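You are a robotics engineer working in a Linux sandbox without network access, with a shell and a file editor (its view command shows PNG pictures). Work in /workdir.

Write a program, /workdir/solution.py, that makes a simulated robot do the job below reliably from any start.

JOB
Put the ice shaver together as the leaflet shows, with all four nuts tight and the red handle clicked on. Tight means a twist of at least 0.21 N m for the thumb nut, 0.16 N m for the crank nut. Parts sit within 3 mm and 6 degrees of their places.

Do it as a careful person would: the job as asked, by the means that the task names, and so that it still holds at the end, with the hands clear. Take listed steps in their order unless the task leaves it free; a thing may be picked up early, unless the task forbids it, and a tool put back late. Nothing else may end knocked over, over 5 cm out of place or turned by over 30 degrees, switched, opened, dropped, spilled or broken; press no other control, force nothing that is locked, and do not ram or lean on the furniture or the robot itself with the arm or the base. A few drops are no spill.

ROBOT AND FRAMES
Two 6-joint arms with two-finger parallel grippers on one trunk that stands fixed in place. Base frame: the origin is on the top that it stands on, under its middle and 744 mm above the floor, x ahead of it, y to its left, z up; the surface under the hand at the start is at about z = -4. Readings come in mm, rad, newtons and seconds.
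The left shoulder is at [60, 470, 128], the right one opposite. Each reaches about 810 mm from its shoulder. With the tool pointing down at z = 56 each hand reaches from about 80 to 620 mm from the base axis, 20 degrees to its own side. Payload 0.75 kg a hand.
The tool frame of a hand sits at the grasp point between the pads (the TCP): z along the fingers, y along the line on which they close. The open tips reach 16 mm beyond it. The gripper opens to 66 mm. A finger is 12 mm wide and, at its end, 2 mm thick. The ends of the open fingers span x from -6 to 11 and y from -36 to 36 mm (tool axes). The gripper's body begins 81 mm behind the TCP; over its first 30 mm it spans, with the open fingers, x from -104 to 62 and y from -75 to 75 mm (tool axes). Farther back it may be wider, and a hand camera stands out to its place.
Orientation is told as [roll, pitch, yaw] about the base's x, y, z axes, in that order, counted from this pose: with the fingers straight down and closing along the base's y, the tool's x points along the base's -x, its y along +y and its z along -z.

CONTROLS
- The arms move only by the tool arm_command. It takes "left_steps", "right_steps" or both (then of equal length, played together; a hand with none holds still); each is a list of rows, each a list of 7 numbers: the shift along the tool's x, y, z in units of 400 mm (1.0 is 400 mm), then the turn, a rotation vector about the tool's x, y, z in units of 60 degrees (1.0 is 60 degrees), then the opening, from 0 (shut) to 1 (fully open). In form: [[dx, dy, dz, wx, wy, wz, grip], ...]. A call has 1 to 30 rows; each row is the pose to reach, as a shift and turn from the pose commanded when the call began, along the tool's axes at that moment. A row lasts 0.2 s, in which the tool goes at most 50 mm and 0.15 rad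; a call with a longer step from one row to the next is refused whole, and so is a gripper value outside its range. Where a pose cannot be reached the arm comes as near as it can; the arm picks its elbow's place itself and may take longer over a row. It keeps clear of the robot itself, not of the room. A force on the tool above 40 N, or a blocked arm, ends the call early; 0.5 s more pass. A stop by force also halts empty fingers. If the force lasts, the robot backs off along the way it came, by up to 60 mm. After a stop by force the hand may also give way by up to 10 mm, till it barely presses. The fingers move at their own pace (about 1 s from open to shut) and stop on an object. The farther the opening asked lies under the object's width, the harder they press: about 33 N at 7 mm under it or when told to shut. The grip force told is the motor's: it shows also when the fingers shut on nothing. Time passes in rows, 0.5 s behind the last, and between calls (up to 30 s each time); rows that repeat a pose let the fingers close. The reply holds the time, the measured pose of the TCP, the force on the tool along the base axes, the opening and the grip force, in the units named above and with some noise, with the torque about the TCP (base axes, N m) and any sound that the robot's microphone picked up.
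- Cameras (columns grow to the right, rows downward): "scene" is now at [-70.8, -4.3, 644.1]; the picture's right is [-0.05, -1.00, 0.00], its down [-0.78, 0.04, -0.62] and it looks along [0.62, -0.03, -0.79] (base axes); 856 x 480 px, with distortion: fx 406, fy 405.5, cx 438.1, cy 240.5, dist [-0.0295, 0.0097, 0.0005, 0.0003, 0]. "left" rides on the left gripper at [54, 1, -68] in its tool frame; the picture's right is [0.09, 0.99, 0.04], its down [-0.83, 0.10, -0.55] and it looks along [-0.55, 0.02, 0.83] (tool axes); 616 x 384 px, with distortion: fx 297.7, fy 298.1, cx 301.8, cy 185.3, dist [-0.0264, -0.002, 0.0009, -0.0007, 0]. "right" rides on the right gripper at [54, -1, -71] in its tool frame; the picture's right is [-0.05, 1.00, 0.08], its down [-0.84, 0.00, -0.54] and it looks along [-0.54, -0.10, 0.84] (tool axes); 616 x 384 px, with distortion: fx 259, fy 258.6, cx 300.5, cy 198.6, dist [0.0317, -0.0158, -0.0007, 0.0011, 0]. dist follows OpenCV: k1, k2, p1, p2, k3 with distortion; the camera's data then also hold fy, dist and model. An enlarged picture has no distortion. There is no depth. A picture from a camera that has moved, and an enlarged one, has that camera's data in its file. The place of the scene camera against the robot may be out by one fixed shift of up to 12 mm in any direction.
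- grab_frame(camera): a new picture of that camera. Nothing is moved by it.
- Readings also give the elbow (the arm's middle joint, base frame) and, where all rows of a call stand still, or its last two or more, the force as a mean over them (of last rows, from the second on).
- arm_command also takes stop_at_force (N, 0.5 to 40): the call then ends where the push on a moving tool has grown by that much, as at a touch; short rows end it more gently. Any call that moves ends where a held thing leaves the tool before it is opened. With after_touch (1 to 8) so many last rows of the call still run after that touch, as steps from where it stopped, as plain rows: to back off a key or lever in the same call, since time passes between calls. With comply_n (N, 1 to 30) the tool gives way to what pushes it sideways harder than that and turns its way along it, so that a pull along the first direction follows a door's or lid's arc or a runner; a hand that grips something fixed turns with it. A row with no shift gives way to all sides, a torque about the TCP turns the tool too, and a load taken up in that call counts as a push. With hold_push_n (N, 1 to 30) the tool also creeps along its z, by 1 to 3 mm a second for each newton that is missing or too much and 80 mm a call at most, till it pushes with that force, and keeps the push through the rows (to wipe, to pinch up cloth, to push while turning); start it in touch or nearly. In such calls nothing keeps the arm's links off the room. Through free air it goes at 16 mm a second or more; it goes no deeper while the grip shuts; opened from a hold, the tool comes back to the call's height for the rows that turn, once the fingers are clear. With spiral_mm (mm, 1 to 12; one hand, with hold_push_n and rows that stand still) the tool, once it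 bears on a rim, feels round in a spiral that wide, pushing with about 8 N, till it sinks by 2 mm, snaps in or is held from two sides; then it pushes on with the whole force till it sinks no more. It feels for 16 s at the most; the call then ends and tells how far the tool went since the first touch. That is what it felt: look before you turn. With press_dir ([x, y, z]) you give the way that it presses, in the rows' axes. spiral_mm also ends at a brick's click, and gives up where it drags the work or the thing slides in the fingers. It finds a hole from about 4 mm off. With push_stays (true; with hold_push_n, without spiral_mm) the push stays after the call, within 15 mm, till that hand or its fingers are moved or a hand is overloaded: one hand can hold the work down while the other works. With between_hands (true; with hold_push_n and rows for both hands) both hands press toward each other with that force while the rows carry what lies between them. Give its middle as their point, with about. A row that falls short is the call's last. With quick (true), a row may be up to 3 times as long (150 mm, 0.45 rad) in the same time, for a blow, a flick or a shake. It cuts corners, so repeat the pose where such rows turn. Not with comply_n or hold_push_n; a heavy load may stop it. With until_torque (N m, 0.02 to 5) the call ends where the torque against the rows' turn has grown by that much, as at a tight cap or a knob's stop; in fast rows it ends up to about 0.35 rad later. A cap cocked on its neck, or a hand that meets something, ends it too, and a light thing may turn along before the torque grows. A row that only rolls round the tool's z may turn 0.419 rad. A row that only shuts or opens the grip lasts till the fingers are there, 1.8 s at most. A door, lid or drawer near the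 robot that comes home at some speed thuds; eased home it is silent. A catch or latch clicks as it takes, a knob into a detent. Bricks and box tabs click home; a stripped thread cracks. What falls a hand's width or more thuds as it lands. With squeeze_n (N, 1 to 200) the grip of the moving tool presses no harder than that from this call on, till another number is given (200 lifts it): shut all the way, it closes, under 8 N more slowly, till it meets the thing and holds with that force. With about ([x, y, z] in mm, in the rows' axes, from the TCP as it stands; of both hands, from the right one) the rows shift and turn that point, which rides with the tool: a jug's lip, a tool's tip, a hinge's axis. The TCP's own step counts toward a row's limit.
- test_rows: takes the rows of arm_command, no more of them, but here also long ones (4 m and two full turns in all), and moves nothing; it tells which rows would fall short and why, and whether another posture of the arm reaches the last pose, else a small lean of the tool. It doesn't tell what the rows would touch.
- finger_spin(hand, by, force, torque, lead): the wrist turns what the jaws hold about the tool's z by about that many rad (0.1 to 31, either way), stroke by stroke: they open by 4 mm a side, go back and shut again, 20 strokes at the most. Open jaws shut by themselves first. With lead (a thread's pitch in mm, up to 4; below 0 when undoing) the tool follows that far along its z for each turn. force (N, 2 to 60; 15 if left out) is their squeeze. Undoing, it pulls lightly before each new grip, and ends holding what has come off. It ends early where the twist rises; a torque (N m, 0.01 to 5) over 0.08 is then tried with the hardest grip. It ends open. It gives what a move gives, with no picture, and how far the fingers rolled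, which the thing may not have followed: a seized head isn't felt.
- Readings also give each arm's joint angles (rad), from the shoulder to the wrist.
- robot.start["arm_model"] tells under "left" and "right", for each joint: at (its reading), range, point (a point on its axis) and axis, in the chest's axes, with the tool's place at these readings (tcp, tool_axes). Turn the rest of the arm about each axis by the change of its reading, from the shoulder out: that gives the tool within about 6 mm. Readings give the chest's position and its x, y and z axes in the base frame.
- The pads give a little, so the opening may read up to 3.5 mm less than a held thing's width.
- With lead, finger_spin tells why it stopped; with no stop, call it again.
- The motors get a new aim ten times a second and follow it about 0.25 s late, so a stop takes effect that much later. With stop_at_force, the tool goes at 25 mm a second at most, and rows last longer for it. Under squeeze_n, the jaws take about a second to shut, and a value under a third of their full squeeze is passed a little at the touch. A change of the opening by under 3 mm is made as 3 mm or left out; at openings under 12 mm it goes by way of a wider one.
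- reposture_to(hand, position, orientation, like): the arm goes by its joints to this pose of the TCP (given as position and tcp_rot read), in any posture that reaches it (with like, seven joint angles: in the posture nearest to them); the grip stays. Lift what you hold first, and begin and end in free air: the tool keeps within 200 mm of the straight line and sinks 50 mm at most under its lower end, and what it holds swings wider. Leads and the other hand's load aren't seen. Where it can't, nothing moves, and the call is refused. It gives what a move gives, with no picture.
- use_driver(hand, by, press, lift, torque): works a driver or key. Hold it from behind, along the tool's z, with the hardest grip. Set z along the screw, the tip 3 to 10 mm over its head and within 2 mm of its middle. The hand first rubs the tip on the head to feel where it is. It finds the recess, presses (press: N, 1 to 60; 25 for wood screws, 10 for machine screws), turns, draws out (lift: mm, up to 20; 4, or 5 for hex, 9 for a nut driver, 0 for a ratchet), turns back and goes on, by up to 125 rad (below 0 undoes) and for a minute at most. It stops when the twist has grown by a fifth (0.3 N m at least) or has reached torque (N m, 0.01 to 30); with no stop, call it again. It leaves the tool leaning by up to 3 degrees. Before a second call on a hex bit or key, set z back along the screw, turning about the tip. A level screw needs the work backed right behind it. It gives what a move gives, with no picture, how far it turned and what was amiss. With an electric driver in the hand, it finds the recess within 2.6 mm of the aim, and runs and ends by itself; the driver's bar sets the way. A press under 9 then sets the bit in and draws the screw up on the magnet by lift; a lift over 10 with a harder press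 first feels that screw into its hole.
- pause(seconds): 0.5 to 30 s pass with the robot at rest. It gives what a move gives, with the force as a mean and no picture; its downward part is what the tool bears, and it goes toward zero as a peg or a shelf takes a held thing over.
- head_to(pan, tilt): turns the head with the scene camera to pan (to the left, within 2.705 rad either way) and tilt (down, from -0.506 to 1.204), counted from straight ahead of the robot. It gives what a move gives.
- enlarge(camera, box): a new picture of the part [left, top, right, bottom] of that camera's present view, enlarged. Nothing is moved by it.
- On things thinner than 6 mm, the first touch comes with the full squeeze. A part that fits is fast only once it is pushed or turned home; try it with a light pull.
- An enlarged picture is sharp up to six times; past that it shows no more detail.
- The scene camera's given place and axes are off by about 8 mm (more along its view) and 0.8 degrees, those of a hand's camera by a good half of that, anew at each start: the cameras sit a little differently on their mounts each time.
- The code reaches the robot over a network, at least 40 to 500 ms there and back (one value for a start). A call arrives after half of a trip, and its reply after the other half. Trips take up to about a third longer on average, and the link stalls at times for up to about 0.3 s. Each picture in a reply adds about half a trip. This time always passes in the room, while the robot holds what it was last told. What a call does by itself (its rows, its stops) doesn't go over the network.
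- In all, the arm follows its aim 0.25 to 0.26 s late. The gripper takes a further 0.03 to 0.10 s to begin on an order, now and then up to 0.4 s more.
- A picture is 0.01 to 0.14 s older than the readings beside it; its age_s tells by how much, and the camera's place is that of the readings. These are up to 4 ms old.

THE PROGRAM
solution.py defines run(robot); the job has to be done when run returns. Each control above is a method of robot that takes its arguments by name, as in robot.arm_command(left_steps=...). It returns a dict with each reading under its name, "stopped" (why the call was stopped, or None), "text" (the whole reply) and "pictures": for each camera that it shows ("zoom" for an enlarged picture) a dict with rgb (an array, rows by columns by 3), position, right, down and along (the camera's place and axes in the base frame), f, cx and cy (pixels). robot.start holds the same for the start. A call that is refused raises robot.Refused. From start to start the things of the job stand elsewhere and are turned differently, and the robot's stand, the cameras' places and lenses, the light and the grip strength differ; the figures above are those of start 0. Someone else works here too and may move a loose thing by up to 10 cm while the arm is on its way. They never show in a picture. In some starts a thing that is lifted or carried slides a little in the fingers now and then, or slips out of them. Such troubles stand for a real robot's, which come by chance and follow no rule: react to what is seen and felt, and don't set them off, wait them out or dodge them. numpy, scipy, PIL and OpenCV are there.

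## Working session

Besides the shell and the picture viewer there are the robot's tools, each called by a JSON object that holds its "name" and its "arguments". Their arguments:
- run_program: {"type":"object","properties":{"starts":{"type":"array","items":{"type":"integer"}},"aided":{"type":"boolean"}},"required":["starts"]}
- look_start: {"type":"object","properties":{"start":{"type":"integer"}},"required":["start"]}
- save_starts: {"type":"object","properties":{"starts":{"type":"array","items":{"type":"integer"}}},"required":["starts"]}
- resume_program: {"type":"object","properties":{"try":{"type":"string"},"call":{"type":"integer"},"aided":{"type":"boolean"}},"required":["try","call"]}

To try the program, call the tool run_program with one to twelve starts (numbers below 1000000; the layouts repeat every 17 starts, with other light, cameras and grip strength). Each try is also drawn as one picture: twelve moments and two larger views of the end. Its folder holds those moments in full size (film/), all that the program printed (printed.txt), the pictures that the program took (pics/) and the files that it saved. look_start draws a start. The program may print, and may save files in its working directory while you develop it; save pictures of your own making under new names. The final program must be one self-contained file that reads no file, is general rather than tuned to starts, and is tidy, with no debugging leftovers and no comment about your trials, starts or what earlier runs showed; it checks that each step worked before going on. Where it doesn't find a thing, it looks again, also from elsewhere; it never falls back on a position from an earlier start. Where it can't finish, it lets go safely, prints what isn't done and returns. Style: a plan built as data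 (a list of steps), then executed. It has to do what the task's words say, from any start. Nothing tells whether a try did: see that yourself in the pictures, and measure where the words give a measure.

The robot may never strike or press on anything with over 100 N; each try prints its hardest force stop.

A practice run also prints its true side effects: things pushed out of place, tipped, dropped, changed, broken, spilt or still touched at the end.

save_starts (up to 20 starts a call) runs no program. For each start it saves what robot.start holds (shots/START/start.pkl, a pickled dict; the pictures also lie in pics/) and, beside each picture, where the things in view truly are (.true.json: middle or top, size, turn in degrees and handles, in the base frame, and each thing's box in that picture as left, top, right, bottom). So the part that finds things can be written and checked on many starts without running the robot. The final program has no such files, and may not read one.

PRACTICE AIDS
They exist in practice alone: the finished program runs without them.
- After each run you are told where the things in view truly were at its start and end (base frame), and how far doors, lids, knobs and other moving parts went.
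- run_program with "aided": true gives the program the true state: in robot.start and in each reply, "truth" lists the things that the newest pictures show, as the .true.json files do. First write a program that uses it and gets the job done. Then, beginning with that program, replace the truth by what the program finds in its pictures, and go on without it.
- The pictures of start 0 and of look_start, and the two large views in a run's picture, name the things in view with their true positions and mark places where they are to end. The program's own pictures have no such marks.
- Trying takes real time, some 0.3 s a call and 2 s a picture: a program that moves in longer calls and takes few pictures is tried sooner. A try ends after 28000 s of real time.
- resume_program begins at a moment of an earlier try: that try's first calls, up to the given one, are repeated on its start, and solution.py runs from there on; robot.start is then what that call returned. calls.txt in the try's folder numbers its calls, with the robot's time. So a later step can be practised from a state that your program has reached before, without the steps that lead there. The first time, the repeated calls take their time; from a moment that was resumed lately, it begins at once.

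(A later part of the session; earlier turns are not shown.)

```bash
cd /workdir; cat dev/at.sh; for s in 107 112 115; do echo == $s; grep -n "TROUBLE\|!!\|STATE" runs/056_start$s/notes.txt | tail -32 | cut -c1-260; done
```

```text
#!/bin/bash
# at.sh run from to : notes and moves in a range of calls
cd /workdir/runs/$1
python3 - $2 $3 ${4:-nm} <<'PY'
import sys,re
a,b=int(sys.argv[1]),int(sys.argv[2]); out=[]
if 'm' in sys.argv[3]:
  for l in open('moves.txt'):
    n=int(l.split()[0])
    if a<=n<=b:
        l=re.sub(r' t \d+\.\d+','',l)
        if 'l' not in sys.argv[3]: l=re.sub(r'lag \[.*?\]','',l); l=re.sub(r'(F \[.*?\]) \[.*?\]',r'\1',l)
        out.append((n,0,l))
if 'n' in sys.argv[3]:
  for l in open('notes.txt'):
    m=re.search(r'\[(\d+)\]',l)
    if m and a<=int(m[1])<=b and 'stops so far' not in l[:40] and ' felt ' not in l: out.append((int(m[1]),1,l))
for _,_,l in sorted(out,key=lambda o:o[:2]): print(re.sub(r'\s+',' ',l).replace('[ ','[').replace(' ]',']').replace('np.float64','')[:190])
PY
== 107
388:  [805] === STATE tighten thumb nut 2 t 1257.8 cpu 127 MB 310
415:  [864] === STATE put thumb nut 3 onto its rod t 1344.2 cpu 135 MB 310
490:  [1017] === STATE tighten thumb nut 3 t 1589.8 cpu 150 MB 310
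509:  [1056] === STATE put the grating disc into the deck t 1641.1 cpu 157 MB 310
530:  [1096] === STATE put the chamber onto the disc t 1697.6 cpu 164 MB 310
552:  [1137] === STATE put the pusher into the chamber t 1753.3 cpu 172 MB 310
574:  [1182] === STATE put the head onto the chamber t 1816.0 cpu 180 MB 310
611:  [1260] === STATE put the bush into the head t 1914.5 cpu 194 MB 310
628:  [1287] === STATE press the bush home t 1949.9 cpu 196 MB 310
658:  [1349] === STATE put the crank onto the shaft t 2036.0 cpu 209 MB 310
684:  [1402] === STATE put the crank nut onto the shaft t 2110.4 cpu 218 MB 310
711:  [1451] === STATE put the handle onto the crank t 2180.3 cpu 228 MB 310
719:* [1466] !! arm_command ['heard: snap']
721:  [1466] === STATE click the handle on t 2219.4 cpu 231 MB 310
805:* [1675] !! arm_command ['stopped in row 3 (right hand): the held thing left the tool; the commanded pose is now the measured one']
806:  [1675] === STATE trouble t 2538.9 cpu 244 MB 310
807:* [1675] TROUBLE tighten the crank nut 'the right arm stopped: stopped in row 3 (right hand): the held thing left the tool; the commanded pose is now the measured one') ['screw_crank_nut', 'screw', 'tighten', 'twist', 'follow', 'send', 'send'] None
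819:  [1713] === STATE trouble t 2610.2 cpu 252 MB 310
820:* [1713] TROUBLE tighten the crank nut 'the fingers missed the handle') ['screw_crank_nut', 'pinch_handle'] None
832:  [1746] === STATE trouble t 2672.9 cpu 260 MB 310
833:* [1746] TROUBLE tighten the crank nut 'the fingers missed the handle') ['screw_crank_nut', 'pinch_handle'] None
846:  [1779] === STATE trouble t 2733.7 cpu 267 MB 310
847:* [1779] TROUBLE tighten the crank nut 'the fingers missed the handle') ['screw_crank_nut', 'pinch_handle'] None
861:  [1812] === STATE trouble t 2794.4 cpu 274 MB 310
862:* [1812] TROUBLE tighten the crank nut 'the fingers missed the handle') ['screw_crank_nut', 'pinch_handle'] None
875:  [1846] === STATE trouble t 2857.3 cpu 282 MB 310
876:* [1846] TROUBLE tighten the crank nut 'the fingers missed the handle') ['screw_crank_nut', 'pinch_handle'] None
888:  [1880] === STATE trouble t 2919.5 cpu 290 MB 310
889:* [1880] TROUBLE tighten the crank nut 'the fingers missed the handle') ['screw_crank_nut', 'pinch_handle'] None
903:  [1915] === STATE trouble t 2982.4 cpu 299 MB 310
904:* [1915] TROUBLE tighten the crank nut 'the fingers missed the handle') ['screw_crank_nut', 'pinch_handle'] None
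908:  [1935] === STATE let go safely t 3003.7 cpu 302 MB 310
== 112
398:* [844] TROUBLE put thumb nut 3 onto its rod 'the head is not where it was') ['mount', 'inspect', 'adjust', 'expect_near'] None
404:  [864] === STATE put thumb nut 3 onto its rod t 1018.6 cpu 141 MB 323
481:  [1014] === STATE tighten thumb nut 3 t 1203.4 cpu 153 MB 323
503:  [1059] === STATE put the grating disc into the deck t 1246.7 cpu 161 MB 323
523:  [1095] === STATE put the chamber onto the disc t 1283.0 cpu 168 MB 323
552:  [1160] === STATE put the pusher into the chamber t 1347.7 cpu 180 MB 323
578:  [1216] === STATE put the head onto the chamber t 1403.5 cpu 189 MB 323
609:  [1284] === STATE put the bush into the head t 1467.1 cpu 202 MB 323
628:  [1313] === STATE press the bush home t 1495.5 cpu 205 MB 323
665:  [1385] === STATE put the crank onto the shaft t 1568.7 cpu 219 MB 323
691:  [1438] === STATE put the crank nut onto the shaft t 1623.4 cpu 228 MB 323
719:  [1491] === STATE put the handle onto the crank t 1678.3 cpu 239 MB 323
727:* [1506] !! arm_command ['heard: snap']
729:  [1506] === STATE click the handle on t 1711.7 cpu 243 MB 323
801:* [1749] !! arm_command ['stopped in row 3 (right hand): the held thing left the tool; the commanded pose is now the measured one']
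802:  [1749] === STATE trouble t 2017.8 cpu 261 MB 323
803:* [1749] TROUBLE tighten the crank nut 'the right arm stopped: stopped in row 3 (right hand): the held thing left the tool; the commanded pose is now the measured one') ['screw_crank_nut', 'screw', 'tighten', 'twist', 'follow', 'send', 'send'] None
815:  [1787] === STATE trouble t 2076.2 cpu 270 MB 323
816:* [1787] TROUBLE tighten the crank nut 'the fingers missed the handle') ['screw_crank_nut', 'pinch_handle'] None
830:  [1820] === STATE trouble t 2125.4 cpu 278 MB 323
831:* [1820] TROUBLE tighten the crank nut 'the fingers missed the handle') ['screw_crank_nut', 'pinch_handle'] None
843:  [1853] === STATE trouble t 2174.2 cpu 285 MB 323
844:* [1853] TROUBLE tighten the crank nut 'the fingers missed the handle') ['screw_crank_nut', 'pinch_handle'] None
856:  [1886] === STATE trouble t 2223.0 cpu 292 MB 323
857:* [1886] TROUBLE tighten the crank nut 'the fingers missed the handle') ['screw_crank_nut', 'pinch_handle'] None
870:  [1920] === STATE trouble t 2271.8 cpu 300 MB 323
871:* [1920] TROUBLE tighten the crank nut 'the fingers missed the handle') ['screw_crank_nut', 'pinch_handle'] None
875:  [1940] === STATE trouble t 2290.4 cpu 304 MB 323
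876:* [1940] TROUBLE tighten the crank nut 'the handle is out of reach') ['screw_crank_nut', 'pinch_handle'] None
880:  [1952] === STATE trouble t 2296.9 cpu 308 MB 323
881:* [1952] TROUBLE tighten the crank nut 'the handle is out of reach') ['screw_crank_nut', 'pinch_handle'] None
885:  [1964] === STATE let go safely t 2303.2 cpu 311 MB 323
== 115
32:  [61] === STATE find the parts t 107.2 cpu 44 MB 267
39:  [73] === STATE trouble t 126.0 cpu 46 MB 267
40:* [73] TROUBLE put the cup into the base 'the fingers missed the cup') ['mount', 'fetch', 'pick'] None
50:  [101] === STATE trouble t 162.5 cpu 50 MB 294
51:* [101] TROUBLE put the cup into the base 'the fingers missed the cup') ['mount', 'fetch', 'pick'] None
78:  [168] === STATE put the cup into the base t 239.6 cpu 60 MB 294
114:  [247] === STATE put leg 1 over its rod t 341.1 cpu 69 MB 294
141:  [310] === STATE put leg 2 over its rod t 412.5 cpu 76 MB 294
174:  [386] === STATE put leg 3 over its rod t 512.2 cpu 86 MB 294
198:  [436] === STATE put the deck onto the legs t 574.7 cpu 99 MB 294
225:  [495] === STATE put thumb nut 1 onto its rod t 645.4 cpu 107 MB 294
317:  [728] === STATE tighten thumb nut 1 t 973.7 cpu 126 MB 294
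339:  [772] === STATE put thumb nut 2 onto its rod t 1034.1 cpu 132 MB 294
415:  [920] === STATE tighten thumb nut 2 t 1227.6 cpu 143 MB 294
442:  [978] === STATE put thumb nut 3 onto its rod t 1297.8 cpu 150 MB 294
518:  [1125] === STATE tighten thumb nut 3 t 1493.6 cpu 163 MB 294
540:  [1170] === STATE put the grating disc into the deck t 1553.2 cpu 170 MB 294
561:  [1208] === STATE put the chamber onto the disc t 1597.5 cpu 177 MB 294
589:  [1269] === STATE put the pusher into the chamber t 1662.4 cpu 188 MB 294
617:  [1332] === STATE put the head onto the chamber t 1728.2 cpu 198 MB 294
657:  [1421] === STATE put the bush into the head t 1817.0 cpu 214 MB 294
682:  [1457] === STATE press the bush home t 1858.0 cpu 216 MB 294
706:  [1505] === STATE put the crank onto the shaft t 1916.8 cpu 226 MB 294
725:  [1541] === STATE put the crank nut onto the shaft t 1957.1 cpu 232 MB 294
752:  [1590] === STATE put the handle onto the crank t 2011.4 cpu 242 MB 294
760:* [1604] !! arm_command ['heard: snap']
762:  [1604] === STATE click the handle on t 2046.4 cpu 247 MB 294
784:* [1703] !! arm_command ['stopped in row 1 (right hand): the held thing left the tool; the commanded pose is now the measured one']
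785:  [1703] === STATE trouble t 2204.7 cpu 258 MB 294
786:* [1703] TROUBLE tighten the crank nut 'the right arm stopped: stopped in row 1 (right hand): the held thing left the tool; the commanded pose is now the measured one') ['screw_crank_nut', 'screw', 'grip', 'send', 'send'] None
931:  [2104] === STATE tighten the crank nut t 2757.3 cpu 294 MB 302
936:  [2112] === STATE take the hands clear and look the shaver over t 2775.2 cpu 295 MB 302
```

```bash
cd /workdir; dev/at.sh 056_start107 1452 1715 nm | awk 'NR<40 || NR>190' | cut -c1-170
```

```text
1452 right 19 tip [296.7 -445.9 257.9] q [0.1 -0.17 1.62 -0.04 1.68 0.11] F [5.3 1.5 3.2] 33.8 follow 
1453 left 1 tip [200.3 160.2 186.3] q [-1.04 -0.27 2.11 -0.2 0.56 0.12] F [2.5 -3.3 0.6] 66.1 grip 
1454 left 1 tip [201.1 160.5 198.9] q [-1.04 -0.29 2.09 -0.18 0.59 0.1] F [0.5 -0.7 -5.] 66.1 follow 
1457 left 45 tip [269.2 15.3 213.7] q [-0.72 0.46 1.81 -2.01 1.19 -2.41] F [-5.9 4.5 1.1] 66.1 follow 
 [1458] localise left 0.05 0.68 [-1.05 1.21 -0.57 0.3 0.05 0.07] 
 [1460] search crank [0.57 0.54] [0.42 0. 0.01 0.36 0.6 -0.47] 
 [1460] crank [0.55 0.48] 139.94 3.9 [('nk arm', 295.0, -74.0, 138.0, 4, [178.0, 211.0])] 
1461 left 7 tip [262.4 -21.1 212.6] q [-0.8 0.52 1.72 -2.07 1.13 -2.41] F [-5. 6.2 0.8] 66.1 follow 
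 [1463] search crank [0.67 0.64] [0.65 0.27 0.1 0.66 0.47 -0.62] 
 [1463] crank [0.6 0.48] 140.0 3.89 [('nk arm', 295.0, -74.0, 138.0, 4, [178.0, 211.0])] 
1464 left 6 tip [256.8 -52.6 212.9] q [-0.86 0.57 1.63 -2.1 1.07 -2.44] F [-4.4 7. 1.2] 66.1 follow 
 [1464] at handle [3.12 -0.04 1.28] 
1465 left 2 tip [254.5 -51.8 211.] q [-0.86 0.57 1.64 -2.1 1.07 -2.42] F [6.1 -7.5 -2.8] 66.1 follow 
 [1465] at handle [0.91 0.73 -0.67] 
1466 left 1 tip [253.1 -51.2 210.8] q [-0.86 0.56 1.65 -2.1 1.07 -2.42] F [6.6 -6.8 -4.3] 47.1 grip 
* [1466] !! arm_command ['heard: snap'] 
 [1466] pinched 49.56 24.6 
 [1466] === STATE click the handle on t 2219.4 cpu 231 MB 310 
 [1466] stroke [0. 200.05 -86.43] 
1467 right 1 tip [295.7 -446. 257.7] q [0.1 -0.17 1.62 -0.04 1.68 0.11] F [6.6 1.8 3.2] 33.8 grip 
1468 right 17 tip [307.3 -86.4 257.4] q [0.99 0.6 0.69 -0.04 1.84 0.01] F [-8.1 -10.7 -6.] 33.8 follow 
1469 right 1 tip [308.1 -86.2 247.5] q [0.99 0.59 0.74 -0.04 1.81 0.01] F [7.7 11.6 5.2] 33.8 follow 
 [1472] search crank nut [0.52 0.49] [-0.54 -0.15 -0.72 0. -0. 0.] 
 [1472] inspect crank nut [0.54 0.47 0.] [-0.99 1.11 4.17] 0.13 
1473 right 5 tip [309.8 -87.2 216.7] q [0.98 0.56 0.89 -0.04 1.68 0.01] F [7.1 11.4 4.8] 33.8 follow 
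1474 right 1 tip [310.6 -88. 216.1] q [0.98 0.56 0.89 -0.04 1.68 0.01] F [-1.1 0.6 -2.] 33.8 ease 
1475 right 1 tip [310.6 -88.1 216.1] q [0.98 0.56 0.89 -0.04 1.68 0.01] F [-1.5 -2.4 -3.3] 33.8 grip 
1476 right 11 tip [310.2 -87.8 216.6] q [0.98 0.52 0.95 -0.03 1.65 -2.48] F [6.3 10.1 4.1] 33.8 follow 
 [1479] search crank nut [0.43 0.41 0.39 0.25] [0.41 0.24 -0.32 -0. -0. 0.] 
 [1479] inspect crank nut [0.44 0.47 0.] [-0.72 0.84 3.96] 0.14 
1480 right 2 tip [311.7 -87.8 216.2] q [0.98 0.52 0.95 -0.03 1.64 -2.49] F [2. 1.5 0.6] 33.8 trim 
1481 right 2 tip [311.3 -88.2 215.6] q [0.98 0.52 0.95 -0.03 1.64 -2.49] F [1.1 -0.5 -1.9] 33.8 trim 
1482 right 2 tip [309.8 -87.8 215.3] q [0.98 0.52 0.96 -0.03 1.64 -2.49] F [-1.3 -2.1 -2.2] 33.8 trim 
1483 right 1 tip [309.2 -87.3 215.3] q [0.98 0.52 0.95 -0.02 1.64 -2.49] F [-1.5 -0.4 0.8] 25.5 grip 
1485 right 23 tip [308.4 -86.9 213.2] q [0.98 0.52 0.97 -0.03 1.63 2.49] F [6. 9.2 6.8] 25.5 follow 
1486 right 1 tip [308.3 -87. 213.2] q [0.98 0.52 0.97 -0.03 1.63 2.5] F [0.6 1. 1.4] 25.5 ease 
1487 right 1 tip [308.6 -86.5 213.2] q [0.98 0.52 0.97 -0.03 1.63 2.5] F [2.8 6.3 3.6] 34.6 grip 
1488 right 20 tip [309.8 -87.5 214.7] q [0.99 0.52 0.95 -0.04 1.64 -2.49] F [1.8 4.5 -0.6] 34.6 follow 
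 [1491] search crank nut [0.44 0.41 0.41 0.19] [0.16 -0.04 -0.02 0. -0. -0.] 
1648 left 1 tip [255.4 -53.4 209.4] q [-0.87 0.56 1.65 -2.11 1.05 -2.41] F [-7.5 9.4 13.1] 46.4 push 
1649 right 3 tip [309.6 -92.5 210.7] q [0.98 0.55 0.93 -0.04 1.67 -0.41] F [-2.5 -6.1 10.4] 24.3 follow 
1650 left 1 tip [255.2 -53.5 209.4] q [-0.87 0.56 1.65 -2.11 1.05 -2.41] F [-6.9 8.6 14.8] 46.4 push 
1651 right 3 tip [309.2 -92.5 210.7] q [0.98 0.55 0.92 -0.04 1.67 -0.37] F [1.1 -1.2 14.2] 24.3 follow 
1652 left 1 tip [255.1 -53.5 209.4] q [-0.87 0.56 1.65 -2.11 1.05 -2.41] F [-6.6 9.5 12.2] 46.4 push 
1653 right 3 tip [309. -92.2 210.8] q [0.98 0.55 0.93 -0.04 1.67 -0.34] F [0.5 -1. 15.7] 24.3 follow 
1654 left 1 tip [255. -53.3 209.4] q [-0.87 0.56 1.65 -2.11 1.05 -2.41] F [-6.5 9.2 14.4] 46.4 push 
1655 right 3 tip [308.7 -92.1 210.8] q [0.98 0.55 0.93 -0.04 1.67 -0.31] F [-4.5 -9. 10.2] 24.3 follow 
1656 left 1 tip [255. -53.3 209.4] q [-0.87 0.56 1.65 -2.11 1.05 -2.41] F [-7.2 10.4 13.6] 46.4 push 
1657 right 3 tip [308.3 -92.1 210.8] q [0.98 0.55 0.93 -0.04 1.67 -0.27] F [-4.1 -9.2 9.2] 24.3 follow 
1658 left 1 tip [255. -53.3 209.4] q [-0.87 0.56 1.65 -2.11 1.05 -2.41] F [-6. 9.5 13.7] 46.4 push 
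1659 right 3 tip [308.1 -92. 210.9] q [0.98 0.55 0.92 -0.04 1.67 -0.22] F [-5.5 -10.2 6.1] 23.9 follow 
1660 left 1 tip [255.1 -53.3 209.4] q [-0.87 0.56 1.65 -2.11 1.05 -2.41] F [-6.9 10. 13.7] 46.4 push 
1661 right 3 tip [307.9 -91.4 210.9] q [0.98 0.55 0.92 -0.04 1.67 -0.15] F [-6.7 -12.8 5.2] 23.2 follow 
1662 left 1 tip [255.5 -53.3 209.4] q [-0.87 0.56 1.65 -2.11 1.05 -2.41] F [-6.4 9.6 13.5] 46.4 push 
1663 right 3 tip [306.4 -91. 210.5] q [0.98 0.55 0.92 -0.04 1.67 -0.05] F [-1.7 -1.5 13.5] 22.8 follow 
1664 left 1 tip [255.5 -53.3 209.4] q [-0.87 0.56 1.65 -2.11 1.05 -2.41] F [-6.6 9.6 14.2] 46.4 push 
1665 right 3 tip [305.6 -90.9 210.5] q [0.98 0.55 0.92 -0.03 1.67 0.05] F [-6.4 -8.7 8.7] 22.0 follow 
1666 left 1 tip [255.9 -53.5 209.5] q [-0.87 0.56 1.65 -2.11 1.05 -2.41] F [-5.6 8.9 13.5] 46.4 push 
1667 right 3 tip [304.6 -90.7 210.3] q [0.98 0.55 0.92 -0.03 1.67 0.14] F [-5.1 -6.6 8.5] 21.7 follow 
1668 left 1 tip [256.3 -53.4 209.5] q [-0.87 0.56 1.65 -2.11 1.05 -2.41] F [-6.6 9.5 14.7] 46.4 push 
1669 right 3 tip [303.3 -89.8 210.1] q [0.99 0.55 0.93 -0.03 1.67 0.23] F [-3.6 -0.4 14.9] 20.1 follow 
1670 left 1 tip [256.5 -53.3 209.7] q [-0.87 0.56 1.65 -2.11 1.05 -2.41] F [-6.2 8.5 14.3] 46.0 push 
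1671 right 3 tip [302.6 -88.4 210.5] q [0.99 0.55 0.92 -0.03 1.67 0.33] F [-9.2 -9.8 4.5] 19.0 follow 
1672 left 1 tip [256.9 -53.3 210.1] q [-0.87 0.56 1.65 -2.11 1.05 -2.41] F [-5.9 9.2 15.] 46.0 push 
1673 right 3 tip [300.7 -87.5 210.4] q [0.99 0.55 0.92 -0.03 1.67 0.43] F [-3.1 0.6 14.2] 17.9 follow 
1674 left 1 tip [256.9 -53.2 210.] q [-0.87 0.56 1.65 -2.11 1.05 -2.42] F [-5.5 8.6 13.2] 46.0 push 
1675 right 3 tip [296.4 -86.4 209.8] q [1. 0.55 0.93 -0.02 1.68 0.54] F [3.8 4.9 5.8] 0.0 follow 
* [1675] !! arm_command ['stopped in row 3 (right hand): the held thing left the tool; the commanded pose is now the measured one'] 
 [1675] === STATE trouble t 2538.9 cpu 244 MB 310 
* [1675] TROUBLE tighten the crank nut 'the right arm stopped: stopped in row 3 (right hand): the held thing left the tool; the commanded pose is now the measured one') [
1676 right 1 tip [296.2 -86.5 209.9] q [1. 0.55 0.93 -0.02 1.68 0.54] F [3.7 6.2 5.9] 0.0 ease 
1677 right 1 tip [296.2 -85.7 209.7] q [1. 0.55 0.93 -0.02 1.67 0.54] F [2.6 5. 4.] 9.9 grip 
1678 left 1 tip [258. -51.8 219.3] q [-0.86 0.55 1.65 -2.13 1.07 -2.42] F [3.3 -4.8 -10.2] 46.0 ease 
1679 left 1 tip [257.5 -50.8 229.5] q [-0.86 0.54 1.64 -2.13 1.08 -2.42] F [0.9 -0.3 -6.] 55.5 grip 
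1680 left 1 tip [256.2 -49.6 236.9] q [-0.86 0.54 1.64 -2.14 1.1 -2.42] F [3.9 -4.5 -10.3] 56.6 ease 
1681 left 1 tip [256.3 -48.8 241.7] q [-0.86 0.53 1.64 -2.15 1.1 -2.42] F [1.9 -2.6 -9.4] 66.1 grip 
1682 left 8 tip [265.6 12.8 267.6] q [-0.73 0.42 1.78 -2.11 1.27 -2.4] F [6.6 -6.8 -1.8] 66.1 follow 
1684 left 39 tip [295.7 449.1 250.2] q [0. -0.13 1.61 -0.18 1.67 -0.05] F [0.9 -0.5 -4.5] 66.1 follow 
1685 right 2 tip [293.9 -84.6 251.5] q [1. 0.58 0.74 -0.01 1.83 0.54] F [-6.3 -10.2 -6.6] 9.5 follow 
1686 right 2 tip [293.6 -84.2 264.9] q [1. 0.57 0.71 -0.02 1.85 0.55] F [0.8 2.5 -3.3] 9.5 take_aim 
1687 right 2 tip [294.2 -83.4 255.9] q [1. 0.58 0.73 -0.02 1.83 0.54] F [-0.9 1.9 3.] 9.5 take_aim 
1688 right 17 tip [297.1 -447. 250.9] q [0.08 -0.17 1.65 -0.03 1.65 0.1] F [5.5 0.8 3.6] 9.5 follow 
 [1697] shaver [0.66, 0.66, 0.66] [-0.65 0.68 0.01 -0.04 0.13 -0.04] 
 [1698] tray [0.69 0.69 0.4 0.47 0.3] [-0.13 0.1 -0.01 -0. 0. -0.] 
 [1698] tray [0.74 0.74 0.38 0.31 0.33] [-0.35 -0.18 -0. -0. 0. -0.05] 
1699 left 1 tip [295.5 449.9 251.] q [0. -0.13 1.61 -0.18 1.67 -0.04] F [0.1 -0.7 -2.8] 66.1 grip 
1702 left 40 tip [265.9 20.8 295.5] q [-0.71 0.33 1.73 -1.98 1.19 -2.58] F [1. 0.4 3.] 66.1 follow 
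1703 left 5 tip [267.2 15.9 241.4] q [-0.72 0.44 1.79 -2.05 1.25 -2.41] F [1. -0.1 3.4] 66.1 follow 
 [1704] localise left 0.04 0.67 [-0.78 0.1 0.77 0.12 -0.02 -0.09] 
 [1706] search crank [0.66 0.62] [1.14 0.41 -0.03 -0.16 0.07 -0.5] 
 [1706] crank [0.58 0.41] 138.69 2.94 [('nk arm', 295.0, -74.0, 137.0, 3, [180.0, 210.0])] 
1707 left 8 tip [259.1 -19.7 242.2] q [-0.8 0.49 1.71 -2.09 1.17 -2.41] F [-5.5 5.4 0.8] 66.1 follow 
 [1709] search crank [0.62 0.58] [0.91 0.32 0.11 0.83 -0.07 -0.68] 
 [1709] crank [0.56 0.44] 138.75 2.56 [('nk arm', 295.0, -74.0, 137.0, 3, [180.0, 210.0])] 
1710 left 8 tip [252.4 -51.2 244.9] q [-0.86 0.54 1.62 -2.12 1.11 -2.43] F [-5.4 8.2 1.2] 66.1 follow 
 [1710] at handle [-1.35 0.82 31.05] 
1711 left 14 tip [250.3 -51.3 230.6] q [-0.86 0.56 1.63 -2.12 1.12 -2.4] F [-1.4 1. 0.9] 66.1 follow 
 [1711] at handle [-3.47 0.76 16.99] 
1712 left 8 tip [250.7 -51.1 230.8] q [-0.86 0.56 1.63 -2.12 1.12 -2.42] F [-4.7 3.8 -0.1] 66.1 follow 
1713 left 1 tip [251.7 -51.4 230.] q [-0.86 0.56 1.63 -2.12 1.11 -2.42] F [-2.6 2.2 1.3] 0.0 grip 
 [1713] pinched 0.0 19.1 
 [1713] === STATE trouble t 2610.2 cpu 252 MB 310 
* [1713] TROUBLE tighten the crank nut 'the fingers missed the handle') ['screw_crank_nut', 'pinch_handle'] None 
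1714 right 1 tip [296.8 -446.8 250.6] q [0.08 -0.17 1.65 -0.03 1.65 0.1] F [2.9 1.2 1.6] 9.5 ease 
1715 left 1 tip [249.2 -49.2 248.2] q [-0.86 0.54 1.63 -2.14 1.14 -2.43] F [-0.1 -0.6 -4.3] 0.0 ease 
```

```bash
cd /workdir; sed -n 722,806p runs/056_start107/notes.txt | cut -c1-150; ls runs/056_start107 | grep -v "^o\|^state"; ls runs/056_start107/film
```

```text
  [1466] stroke [  0.   200.05 -86.43]
  [1472] search crank nut [0.52 0.49] [-0.54 -0.15 -0.72  0.   -0.    0.  ]
  [1472] inspect crank nut [0.54 0.47 0.  ] [-0.99  1.11  4.17] 0.13
  [1479] search crank nut [0.43 0.41 0.39 0.25] [ 0.41  0.24 -0.32 -0.   -0.    0.  ]
  [1479] inspect crank nut [0.44 0.47 0.  ] [-0.72  0.84  3.96] 0.14
  [1491] search crank nut [0.44 0.41 0.41 0.19] [ 0.16 -0.04 -0.02  0.   -0.   -0.  ]
  [1491] inspect crank nut [0.42 0.5  0.  ] [-0.78  0.7   2.96] 0.14
  [1500] search crank nut [0.44 0.41 0.3  0.2 ] [ 0.2  -0.04 -0.09  0.   -0.    0.  ]
* [1500]   fit right[ 2.1  0.4  0.7  0.2 -1.  -0.1]
  [1500] inspect crank nut [0.41 0.51 0.  ] [-1.05  0.42  1.8 ] 0.14
  [1510] search crank nut [0.4  0.38 0.26 0.22] [ 0.24  0.12  0.13 -0.   -0.    0.  ]
* [1510]   fit right[ 2.2  0.8  0.6  0.2 -1.  -0. ]
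  [1510] inspect crank nut [0.39 0.49 0.  ] [-1.14  0.22  0.88] 0.14
  [1520] search crank nut [0.36 0.34 0.26 0.1 ] [-0.17  0.32 -0.22 -0.   -0.    0.  ]
* [1520]   fit right[ 2.   0.5  0.5  0.2 -0.8  0.1]
  [1520] inspect crank nut [0.36 0.48 0.  ] [-1.2   0.47  0.29] 0.15
  [1531] search crank nut [0.35 0.33 0.08 0.09] [ 0.03  0.68 -0.84 -0.   -0.    0.  ]
* [1531]   fit right[ 2.   0.9  0.3  0.3 -0.8  0.2]
  [1531] inspect crank nut [0.35 0.45 0.  ] [-0.74  0.56 -0.66] 0.15
  [1541] search crank nut [0.35 0.33 0.18 0.3 ] [ 0.2  -0.03 -0.92 -0.   -0.    0.  ]
* [1541]   fit right[ 2.2  0.7  0.4  0.3 -0.9  0.2]
  [1541] inspect crank nut [0.35 0.47 0.  ] [-0.81  0.26 -1.75] 0.15
  [1551] search crank nut [0.33 0.31 0.24 0.15] [-0.01  0.05 -0.14 -0.   -0.    0.  ]
* [1551]   fit right[ 2.   0.5  0.6  0.2 -1.1  0.1]
  [1551] inspect crank nut [0.35 0.44 0.  ] [-0.84  0.07 -2.05] 0.15
  [1559] felt 4.74 0.29 0.09 0.7 2.8
  [1561] felt 4.69 0.34 0.09 1.4 4.2
  [1563] felt 4.65 0.38 0.09 2.1 4.9
  [1565] felt 4.62 0.33 0.09 2.8 5.5
  [1567] felt 4.58 0.28 0.09 3.5 5.9
  [1569] felt 4.52 0.28 0.09 4.2 5.6
  [1571] felt 4.47 0.29 0.09 4.9 6.2
  [1573] felt 4.41 0.28 0.09 5.6 6.1
  [1575] felt 4.35 0.33 0.09 6.3 6.8
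  [1577] felt 4.32 0.3 0.09 7.0 7.1
  [1579] felt 4.26 0.38 0.09 7.7 8.4
  [1581] felt 4.23 0.32 0.09 8.4 7.3
  [1583] felt 4.19 0.3 0.09 9.1 6.3
  [1585] felt 4.14 0.32 0.09 9.8 8.8
  [1587] felt 4.1 0.3 0.09 10.5 9.1
  [1589] felt 4.05 0.33 0.09 11.2 9.5
  [1591] felt 4.0 0.32 0.09 11.9 10.0
  [1593] felt 3.96 0.44 0.09 12.6 9.0
  [1595] felt 3.93 0.35 0.09 13.3 7.7
  [1597] felt 3.9 0.31 0.09 14.0 10.0
  [1599] felt 3.85 0.34 0.09 14.7 11.5
  [1601] felt 3.82 0.33 0.09 15.4 11.2
  [1603] felt 3.78 0.3 0.09 16.1 12.3
  [1605] felt 3.73 0.37 0.09 16.8 11.1
  [1607] felt 3.7 0.29 0.09 17.5 10.0
  [1609] felt 3.64 0.38 0.09 18.2 11.3
  [1611] felt 3.61 0.34 0.09 18.9 12.5
  [1613] felt 3.58 0.34 0.09 19.6 13.3
  [1615] felt 3.54 0.37 0.09 20.3 12.3
  [1617] felt 3.51 0.39 0.09 21.0 11.4
  [1619] felt 3.48 0.39 0.09 21.7 12.3
  [1621] felt 3.45 0.36 0.09 22.4 12.7
  [1623] felt 3.42 0.39 0.09 23.1 12.9
  [1625] felt 3.39 0.39 0.09 23.8 13.3
  [1627] felt 3.36 0.39 0.09 24.5 13.8
  [1629] felt 3.33 0.38 0.09 25.2 15.5
  [1631] felt 3.3 0.33 0.09 25.9 13.4
  [1633] felt 3.26 0.36 0.09 26 14.1
  [1635] felt 3.23 0.36 0.09 26 14.6
  [1637] felt 3.2 0.32 0.09 26 13.6
  [1639] felt 3.15 0.21 0.09 26 14.5
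  [1641] felt 3.07 0.25 0.09 26 14.9
  [1643] felt 3.01 0.36 0.09 26 12.9
  [1645] felt 2.98 0.35 0.09 26 14.1
  [1647] felt 2.94 0.36 0.09 26 14.1
  [1649] felt 2.91 0.33 0.09 26 13.8
  [1651] felt 2.87 0.34 0.09 26 13.5
  [1653] felt 2.84 0.35 0.09 26 13.5
  [1655] felt 2.8 0.34 0.09 26 13.0
  [1657] felt 2.77 0.3 0.09 26 13.0
  [1659] felt 2.72 0.23 0.09 26 13.5
  [1661] felt 2.64 0.15 0.09 26 14.4
  [1663] felt 2.54 0.18 0.09 26 13.8
  [1665] felt 2.45 0.03 0.09 26 14.1
  [1667] felt 2.35 0.19 0.09 26 14.5
  [1669] felt 2.26 0.08 0.09 26 14.3
  [1671] felt 2.16 0.08 0.09 26 15.4
  [1673] felt 2.06 0.12 0.09 26 14.4
* [1675] !! arm_command ['stopped in row 3 (right hand): the held thing left the tool; the commanded pose is now the measured one']
  [1675] === STATE trouble t 2538.9 cpu 244 MB 310
calls.txt
film
film.png
moves.txt
notes.txt
pics
printed.txt
solution.py
truth.txt
00_0s.png
01_98s.png
02_205s.png
03_399s.png
04_737s.png
05_1012s.png
06_1250s.png
07_1703s.png
08_2326s.png
09_2701s.png
10_2887s.png
11_3013s.png
```

```bash
cd /workdir; for f in rel felt screws turns ends; do echo "--- $f"; cat dev/$f.py; done; tail -3 runs/056_start107/truth.txt | cut -c1-900
```

```text
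--- rel
import ast,sys,re
for run in sys.argv[1:]:
    N=[int(m[1]) for l in open(f'/workdir/runs/{run}/notes.txt') if (m:=re.search(r'\[(\d+)\] inspect crank nut',l))]
    out=[]
    for l in open(f'/workdir/runs/{run}/truth.txt'):
        n,r=l.split(' ',1)
        if int(n) not in N: continue
        r={t[0]:t for t in ast.literal_eval(r)}
        if 'crank nut' in r and 'ed pusher' in r:
            v=int((r['crank nut'][3]-r['ed pusher'][3]+180)%360-180)
            out.append((int(n),v,int(r['ed pusher'][3]),r['ed pusher'][4],r.get('crank arm',[0]*5)[4],r.get('e chamber',[0]*5)[4]))
    print(run,' '.join(f'{n}:{v}/{p}({a}{b}{c})' for n,v,p,a,b,c in out[-22:]))
--- felt
import sys,re
for r in sys.argv[1:]:
    print('##',r); seq=[]
    for l in open(f'/workdir/runs/{r}/notes.txt'):
        w=re.sub(r'[\[\](),]',' ',l[1:]).split()
        if len(w)<2: continue
        if w[1]=='felt': seq.append(w)
        elif w[1]=='===' and seq:
            if len(seq[-1])<7: print('  T',' '.join(f'{x[2]}:{x[3]}' for x in seq[-8:]),'idle',seq[-1][4])
            else:
                k=next((i for i in range(len(seq)) if all(float(x[3])>0.1 for x in seq[i:i+3])),0)
                print('  C',' '.join(f'{x[3]}/{float(x[5]):.0f}'+(f'/{float(x[7]):.0f}' if len(x)>7 else '') for x in seq[max(k-6,0):][::-2][::-1][-22:]),'idle',seq[-1][4])
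            seq=[]
--- screws
import sys,re
for r in sys.argv[1:]:
    print('\n##',r,end=''); on=False; last=None
    for l in open(f'/workdir/runs/{r}/notes.txt'):
        w=re.sub(r'[\[\]]',' ',l[1:]).split()
        if len(w)<2: continue
        if w[1]=='felt': last=w; peak=max(peak,float(w[3])); continue
        if last: print(f'<{peak:.2f}>',end=' '); last=None
        peak=-1
        if w[1]=='stroke': on=True; print('\n',w[0],'stroke',*[round(float(x)) for x in w[2:]],end=': ')
        elif on and w[1]=='inspect': print(w[-2],end=' ')
        elif on and w[1]=='===': on=False; print('end',w[0],w[3],end='')
print()
--- turns
import ast,re,sys
for run in sys.argv[1:]:
    L={int(l.split(' ',1)[0]):ast.literal_eval(l.split(' ',1)[1]) for l in open(f'/workdir/runs/{run}/truth.txt')}
    out=[]
    for l in open(f'/workdir/runs/{run}/notes.txt'):
        m=re.search(r'\[(\d+)\] down (thumb|crank) nut *\[(.*?)\]',l)
        if not m: continue
        n=int(m[1]); name=m[2]+' nut'; ref='base' if m[2]=='thumb' else 'pusher'
        def rel(r,near=None):
            c=[t for t in r if name in t[0] and t[5][0]>60 and (near is None or abs(t[1]-near[1])+abs(t[2]-near[2])<25)]; b=[t for t in r if ref in t[0]]
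            if c and b: t=max(c,key=lambda t:t[5][0]); return t,t[3]-b[0][3]
        a=next(x for k in (n-1,n,n-2) if (x:=rel(L.get(k,[]))))
        e=next(x for k in sorted(L)[::-1] if (x:=rel(L[k],a[0])))
        out.append(f"{m[2][0]} {m[3].split()[2]} {(a[1]-e[1]+180)%360-180:.0f}")
    print(run,' | '.join(out))
--- ends
import ast,sys,math
for run in sys.argv[1:]:
    L=[ast.literal_eval(l.split(' ',1)[1]) for l in open(f'/workdir/runs/{run}/truth.txt')]
    r={t[0]:t for t in L[-1]}; b=r['aver base']
    print(run,' '.join(f"{k.split()[-1] if k!='crank nut' else 'cnut'}({t[1]-b[1]:.0f},{t[2]-b[2]:.0f};{t[4]})" for k,t in r.items() if not any(w in k for w in('base','leg','thumb','deck','arm'))),'crank',(r['crank arm'][3]-b[3]+120+180)%360-180,r['crank arm'][4])
1933 [('aver base', 320.0, -98.0, -99.0, 0, [-3.0, 108.0]), ('l ice cup', 320.0, -98.0, 15.0, 0, [12.0, 61.0]), ('haver leg', 275.0, -153.0, -15.0, 0, [12.0, 87.0]), ('haver leg', 294.0, -32.0, 9.0, 0, [12.0, 87.0]), ('haver leg', 389.0, -109.0, 130.0, 0, [12.0, 87.0]), ('aver deck', 337.0, -101.0, -99.0, 0, [87.0, 112.0]), ('ting disc', 321.0, -99.0, 173.0, 0, [95.0, 110.0]), ('e chamber', 320.0, -98.0, 79.0, 0, [99.0, 157.0]), ('ed pusher', 320.0, -98.0, -146.0, 2, [103.0, 212.0]), ('mber head', 320.0, -98.0, -170.0, 0, [151.0, 172.0]), ('rass bush', 320.0, -98.0, 17.0, 0, [159.0, 181.0]), ('crank arm', 323.0, -132.0, -87.0, 3, [180.0, 210.0]), ('thumb nut', 276.0, -153.0, 157.0, 0, [95.0, 109.0]), ('thumb nut', 295.0, -33.0, -62.0, 0, [95.0, 109.0]), ('thumb nut', 389.0, -109.0, 55.0, 0, [95.0, 109.0]), ('crank nut', 321.0, -99.0, 100.0, 2, [202.0, 217.0])]
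1934 [('aver base', 320.0, -98.0, -99.0, 0, [-3.0, 108.0]), ('l ice cup', 320.0, -98.0, 15.0, 0, [12.0, 61.0]), ('haver leg', 275.0, -153.0, -15.0, 0, [12.0, 87.0]), ('haver leg', 294.0, -32.0, 9.0, 0, [12.0, 87.0]), ('haver leg', 389.0, -109.0, 130.0, 0, [12.0, 87.0]), ('aver deck', 337.0, -101.0, -99.0, 0, [87.0, 112.0]), ('ting disc', 321.0, -99.0, 173.0, 0, [95.0, 110.0]), ('e chamber', 320.0, -98.0, 79.0, 0, [99.0, 157.0]), ('ed pusher', 320.0, -98.0, -146.0, 2, [103.0, 212.0]), ('mber head', 320.0, -98.0, -170.0, 0, [151.0, 172.0]), ('rass bush', 320.0, -98.0, 17.0, 0, [159.0, 181.0]), ('crank arm', 323.0, -132.0, -87.0, 3, [180.0, 210.0]), ('thumb nut', 276.0, -153.0, 157.0, 0, [95.0, 109.0]), ('thumb nut', 295.0, -33.0, -62.0, 0, [95.0, 109.0]), ('thumb nut', 389.0, -109.0, 55.0, 0, [95.0, 109.0]), ('crank nut', 321.0, -99.0, 100.0, 2, [202.0, 217.0])]
1935 [('aver base', 320.0, -98.0, -99.0, 0, [-3.0, 108.0]), ('l ice cup', 320.0, -98.0, 15.0, 0, [12.0, 61.0]), ('haver leg', 275.0, -153.0, -15.0, 0, [12.0, 87.0]), ('haver leg', 294.0, -32.0, 9.0, 0, [12.0, 87.0]), ('haver leg', 389.0, -109.0, 130.0, 0, [12.0, 87.0]), ('aver deck', 337.0, -101.0, -99.0, 0, [87.0, 112.0]), ('ting disc', 321.0, -99.0, 173.0, 0, [95.0, 110.0]), ('e chamber', 320.0, -98.0, 79.0, 0, [99.0, 157.0]), ('ed pusher', 320.0, -98.0, -146.0, 2, [103.0, 212.0]), ('mber head', 320.0, -98.0, -170.0, 0, [151.0, 172.0]), ('rass bush', 320.0, -98.0, 17.0, 0, [159.0, 181.0]), ('crank arm', 323.0, -132.0, -87.0, 3, [180.0, 210.0]), ('thumb nut', 276.0, -153.0, 157.0, 0, [95.0, 109.0]), ('thumb nut', 295.0, -33.0, -62.0, 0, [95.0, 109.0]), ('thumb nut', 389.0, -109.0, 55.0, 0, [95.0, 109.0]), ('crank nut', 321.0, -99.0, 100.0, 2, [202.0, 217.0])]
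```

```bash
cd /workdir; for s in 112 115; do echo == $s; awk '/STATE click the handle/{p=1} p' runs/056_start$s/notes.txt | grep -v "search\|  fit" | awk '/felt/{printf "%s ", $4; next} {print ""; print}' | grep -v '^$' | cut -c1-420 | head -50; done
```

```text
== 112
  [1506] === STATE click the handle on t 1711.7 cpu 243 MB 323
  [1506] stroke [  0.   201.06 -85.42]
  [1512] inspect crank nut [0.47 0.51 0.44] [0.05 0.02 5.47] 0.05
  [1519] inspect crank nut [0.52 0.5  0.32] [-0.77 -0.47  5.21] 0.06
  [1530] inspect crank nut [0.51 0.49 0.39] [-0.   -0.07  4.51] 0.06
  [1540] inspect crank nut [0.52 0.49 0.42] [0.73 0.49 3.92] 0.06
  [1553] inspect crank nut [0.53 0.52 0.39] [0.46 0.18 3.16] 0.06
  [1564] inspect crank nut [0.53 0.53 0.37] [0.29 0.32 2.5 ] 0.06
  [1577] inspect crank nut [0.51 0.48 0.39] [0.39 0.6  1.77] 0.07
  [1591] inspect crank nut [0.55 0.49 0.4 ] [0.54 0.65 1.03] 0.07
  [1602] inspect crank nut [0.53 0.49 0.38] [0.83 0.84 0.17] 0.07
  [1612] inspect crank nut [0.54 0.47 0.4 ] [ 0.13  0.7  -0.38] 0.07
  [1625] inspect crank nut [0.54 0.47 0.41] [-0.37  0.07 -0.5 ] 0.07
  [1638] inspect crank nut [0.54 0.49 0.47] [-0.83 -0.06 -0.58] 0.07
  [1650] inspect crank nut [0.54 0.5  0.44] [-0.75  0.29 -0.65] 0.07
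0.13 0.09 0.13 0.13 0.27 0.19 0.32 0.34 0.37 0.35 0.35 0.37 0.38 0.36 0.38 0.38 0.37 0.4 0.35 0.39 0.36 0.43 0.43 0.43 0.4 0.37 0.4 0.38 0.39 0.38 0.34 0.34 0.14 0.24 0.24 0.35 0.34 0.37 0.26 0.24 0.02 0.2 0.1 -0.01 
* [1749] !! arm_command ['stopped in row 3 (right hand): the held thing left the tool; the commanded pose is now the measured one']
  [1749] === STATE trouble t 2017.8 cpu 261 MB 323
* [1749] TROUBLE tighten the crank nut 'the right arm stopped: stopped in row 3 (right hand): the held thing left the tool; the commanded pose is now the measured one') ['screw_crank_nut', 'screw', 'tighten', 'twist', 'follow', 'send', 'send'] None
  [1772] shaver [0.61, 0.6, 0.61] [-0.13  0.07  0.01 -0.07  0.01  0.15]
  [1773] tray [0.67 0.67 0.38 0.43 0.37] [ 0.3   0.12 -0.01 -0.    0.    0.07]
  [1773] tray [0.72 0.72 0.4  0.32 0.32] [-0.48 -0.78 -0.    0.    0.   -0.06]
  [1778] localise left 0.04 0.52 [-0.16  0.93 -0.32  0.17 -0.02 -0.02]
  [1780] crank [0.49 0.44] 136.9 2.83 [('nk arm', 272.0, -76.0, 136.0, 2, [175.0, 205.0])]
  [1783] crank [0.52 0.47] 137.42 2.76 [('nk arm', 272.0, -76.0, 136.0, 2, [175.0, 205.0])]
  [1784] at handle [-4.7   0.88 28.58]
  [1785] at handle [-3.86  0.73 17.03]
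  [1787] pinched 0.0 24.9
  [1787] === STATE trouble t 2076.2 cpu 270 MB 323
* [1787] TROUBLE tighten the crank nut 'the fingers missed the handle') ['screw_crank_nut', 'pinch_handle'] None
  [1805] shaver [0.59, 0.58, 0.59] [-0.17 -0.09 -0.01 -0.    0.01  0.07]
  [1806] tray [0.67 0.67 0.43 0.38 0.3 ] [ 0.02  0.03 -0.01 -0.    0.    0.02]
  [1806] tray [0.72 0.72 0.4  0.37 0.32] [-0.01  0.15 -0.   -0.    0.   -0.06]
* [1811] localise left 0.04 0.48 [-0.02 -3.41 -2.9  -1.13 -0.25  0.09]
  [1813] crank [0.45 0.51] 161.34 3.89 [('nk arm', 264.0, -88.0, 160.0, 3, [174.0, 205.0])]
  [1816] crank [0.53 0.51] 161.42 3.42 [('nk arm', 264.0, -88.0, 160.0, 3, [174.0, 205.0])]
  [1817] at handle [-3.85  1.45 26.64]
  [1818] at handle [-4.14  0.7  16.26]
  [1820] pinched 0.0 24.5
  [1820] === STATE trouble t 2125.4 cpu 278 MB 323
* [1820] TROUBLE tighten the crank nut 'the fingers missed the handle') ['screw_crank_nut', 'pinch_handle'] None
  [1838] shaver [0.57, 0.57, 0.57] [-0.11 -0.08 -0.01 -0.    0.02 -0.03]
  [1839] tray [0.67 0.67 0.38 0.43 0.43] [ 0.04  0.03 -0.01 -0.    0.   -0.  ]
  [1839] tray [0.72 0.72 0.4  0.4  0.32] [ 0.02 -0.15 -0.    0.    0.    0.04]
  [1844] localise left 0.04 0.53 [-0.79 -3.21  1.63 -0.54  0.08  0.06]
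  [1846] crank [0.49 0.54] -177.12 4.71 [('nk arm', 262.0, -102.0, -178.0, 3, [174.0, 205.0])]
  [1849] crank [0.43 0.5 ] -176.8 3.42 [('nk arm', 262.0, -102.0, -178.0, 3, [174.0, 205.0])]
  [1850] at handle [-5.    0.32 24.18]
  [1851] at handle [-5.53  1.2  16.73]
  [1853] pinched 0.0 22.6
== 115
  [1604] === STATE click the handle on t 2046.4 cpu 247 MB 294
  [1604] stroke [  6.   121.35 -10.43]
  [1610] inspect crank nut [0.48 0.54 0.  ] [-1.77  0.68  6.14] 0.03
  [1617] inspect crank nut [0.54 0.46 0.  ] [-1.36  0.94  5.7 ] 0.03
  [1627] inspect crank nut [0.53 0.51 0.  ] [-0.7   2.03  5.38] 0.03
  [1638] inspect crank nut [0.53 0.5  0.  ] [-0.42  1.83  4.97] 0.03
  [1648] inspect crank nut [0.51 0.53 0.  ] [-0.    1.41  4.62] 0.03
  [1658] inspect crank nut [0.52 0.51 0.  ] [-0.2   1.39  4.2 ] 0.03
  [1668] inspect crank nut [0.52 0.5  0.  ] [-0.36  1.34  3.87] 0.03
  [1678] inspect crank nut [0.52 0.46 0.  ] [-0.5   1.49  3.53] 0.03
  [1689] inspect crank nut [0.52 0.42 0.  ] [-0.4   1.57  3.2 ] 0.04
  [1699] inspect crank nut [0.51 0.42 0.  ] [-0.63  1.77  2.79] 0.04
* [1703] !! arm_command ['stopped in row 1 (right hand): the held thing left the tool; the commanded pose is now the measured one']
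  [1703] === STATE trouble t 2204.7 cpu 258 MB 294
* [1703] TROUBLE tighten the crank nut 'the right arm stopped: stopped in row 1 (right hand): the held thing left the tool; the commanded pose is now the measured one') ['screw_crank_nut', 'screw', 'grip', 'send', 'send'] None
  [1728] shaver [0.65, 0.65, 0.65] [ 0.67  0.13 -0.01  0.03  0.02 -0.15]
  [1729] tray [0.73 0.73 0.44 0.37 0.26] [-0.46 -0.25 -0.01 -0.    0.    0.03]
  [1729] tray [0.75 0.75 0.4  0.33 0.37] [-0.04 -0.18 -0.    0.    0.    0.01]
  [1735] localise left 0.04 0.68 [-0.06  1.72 -1.54  0.27  0.2   0.03]
  [1737] crank [0.6  0.52] 165.28 2.55 [('nk arm', 318.0, -51.0, 164.0, 3, [185.0, 216.0])]
  [1740] crank [0.64 0.52] 165.39 2.62 [('nk arm', 318.0, -51.0, 164.0, 3, [185.0, 216.0])]
  [1741] at handle [1.39 0.09 0.25]
  [1741] at handle [1.39 0.09 0.25]
  [1742] pinched 49.9 27.4
  [1742] stroke [  6.   121.37 -10.41]
  [1748] inspect crank nut [0.49 0.51 0.  ] [-1.2   0.38  3.11] 0.02
  [1755] inspect crank nut [0.5  0.41 0.  ] [-1.14  0.29  2.78] 0.02
  [1764] inspect crank nut [0.51 0.43 0.  ] [-0.58  0.93  2.53] 0.03
  [1773] inspect crank nut [0.54 0.47 0.  ] [-0.55  1.06  2.  ] 0.02
  [1782] inspect crank nut [0.52 0.46 0.  ] [-0.57  1.17  1.76] 0.02
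  [1791] inspect crank nut [0.53 0.43 0.  ] [-0.62  1.33  1.45] 0.02
  [1800] inspect crank nut [0.53 0.47 0.  ] [-0.76  1.15  1.07] 0.01
  [1809] inspect crank nut [0.52 0.46 0.  ] [-0.76  1.35  0.74] 0.01
  [1818] inspect crank nut [0.55 0.45 0.  ] [-0.82  1.23  0.44] 0.01
  [1827] inspect crank nut [0.59 0.45 0.  ] [-0.37  1.03  0.18] 0.0
  [1837] inspect crank nut [0.57 0.46 0.  ] [-0.4   1.06 -0.23] 0.01
  [1846] inspect crank nut [0.6  0.42 0.  ] [-0.89  0.79 -0.69] 0.01
  [1856] inspect crank nut [0.58 0.45 0.  ] [-0.73  1.37 -0.54] 0.02
  [1866] inspect crank nut [0.57 0.44 0.  ] [-0.68  1.27 -0.59] 0.03
  [1875] inspect crank nut [0.59 0.46 0.  ] [-0.97  1.06 -0.5 ] 0.03
  [1885] inspect crank nut [0.59 0.45 0.  ] [-0.86  1.18 -0.43] 0.04
  [1893] inspect crank nut [0.58 0.42 0.  ] [-0.99  0.77 -0.35] 0.05
0.28 0.15 0.38 0.27 0.32 0.31 0.31 0.35 0.33 0.34 0.33 0.36 0.44 0.4 0.39 0.45 0.39 0.32 0.34 0.3 0.32 0.28 0.26 0.23 0.21 0.16 0.21 0.34 0.32 0.38 0.37 0.38 0.38 0.37 0.37 0.31 0.33 0.26 0.23 0.21 0.15 0.16 0.34 
  [1991] inspect crank nut [0.56 0.4  0.  ] [-1.95  0.09 -0.59] 0.05
0.36 0.31 0.37 0.32 0.37 0.38 0.35 0.41 0.36 0.38 0.25 0.35 0.32 0.33 0.29 0.24 0.24 0.2 0.15 0.37 0.39 0.36 0.41 0.42 0.4 0.35 0.29 0.35 0.28 0.32 0.3 0.24 0.18 0.08 0.27 0.38 0.36 0.31 0.36 0.33 0.31 0.39 0.36 0.31 0.41 0.26 0.35 
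  [2096] inspect crank nut [0.39 0.39 0.  ] [-2.36 -0.31 -1.6 ] 0.06
  [2100] crank [0.47 0.42 0.6 ] 165.57 3.91 [('nk arm', 317.0, -55.0, 164.0, 4, [182.0, 217.0])]
  [2104] === STATE tighten the crank nut t 2757.3 cpu 294 MB 302
* [2112] end head [0.58] 0.3
* [2112] end crank [0.51] 3.31
```

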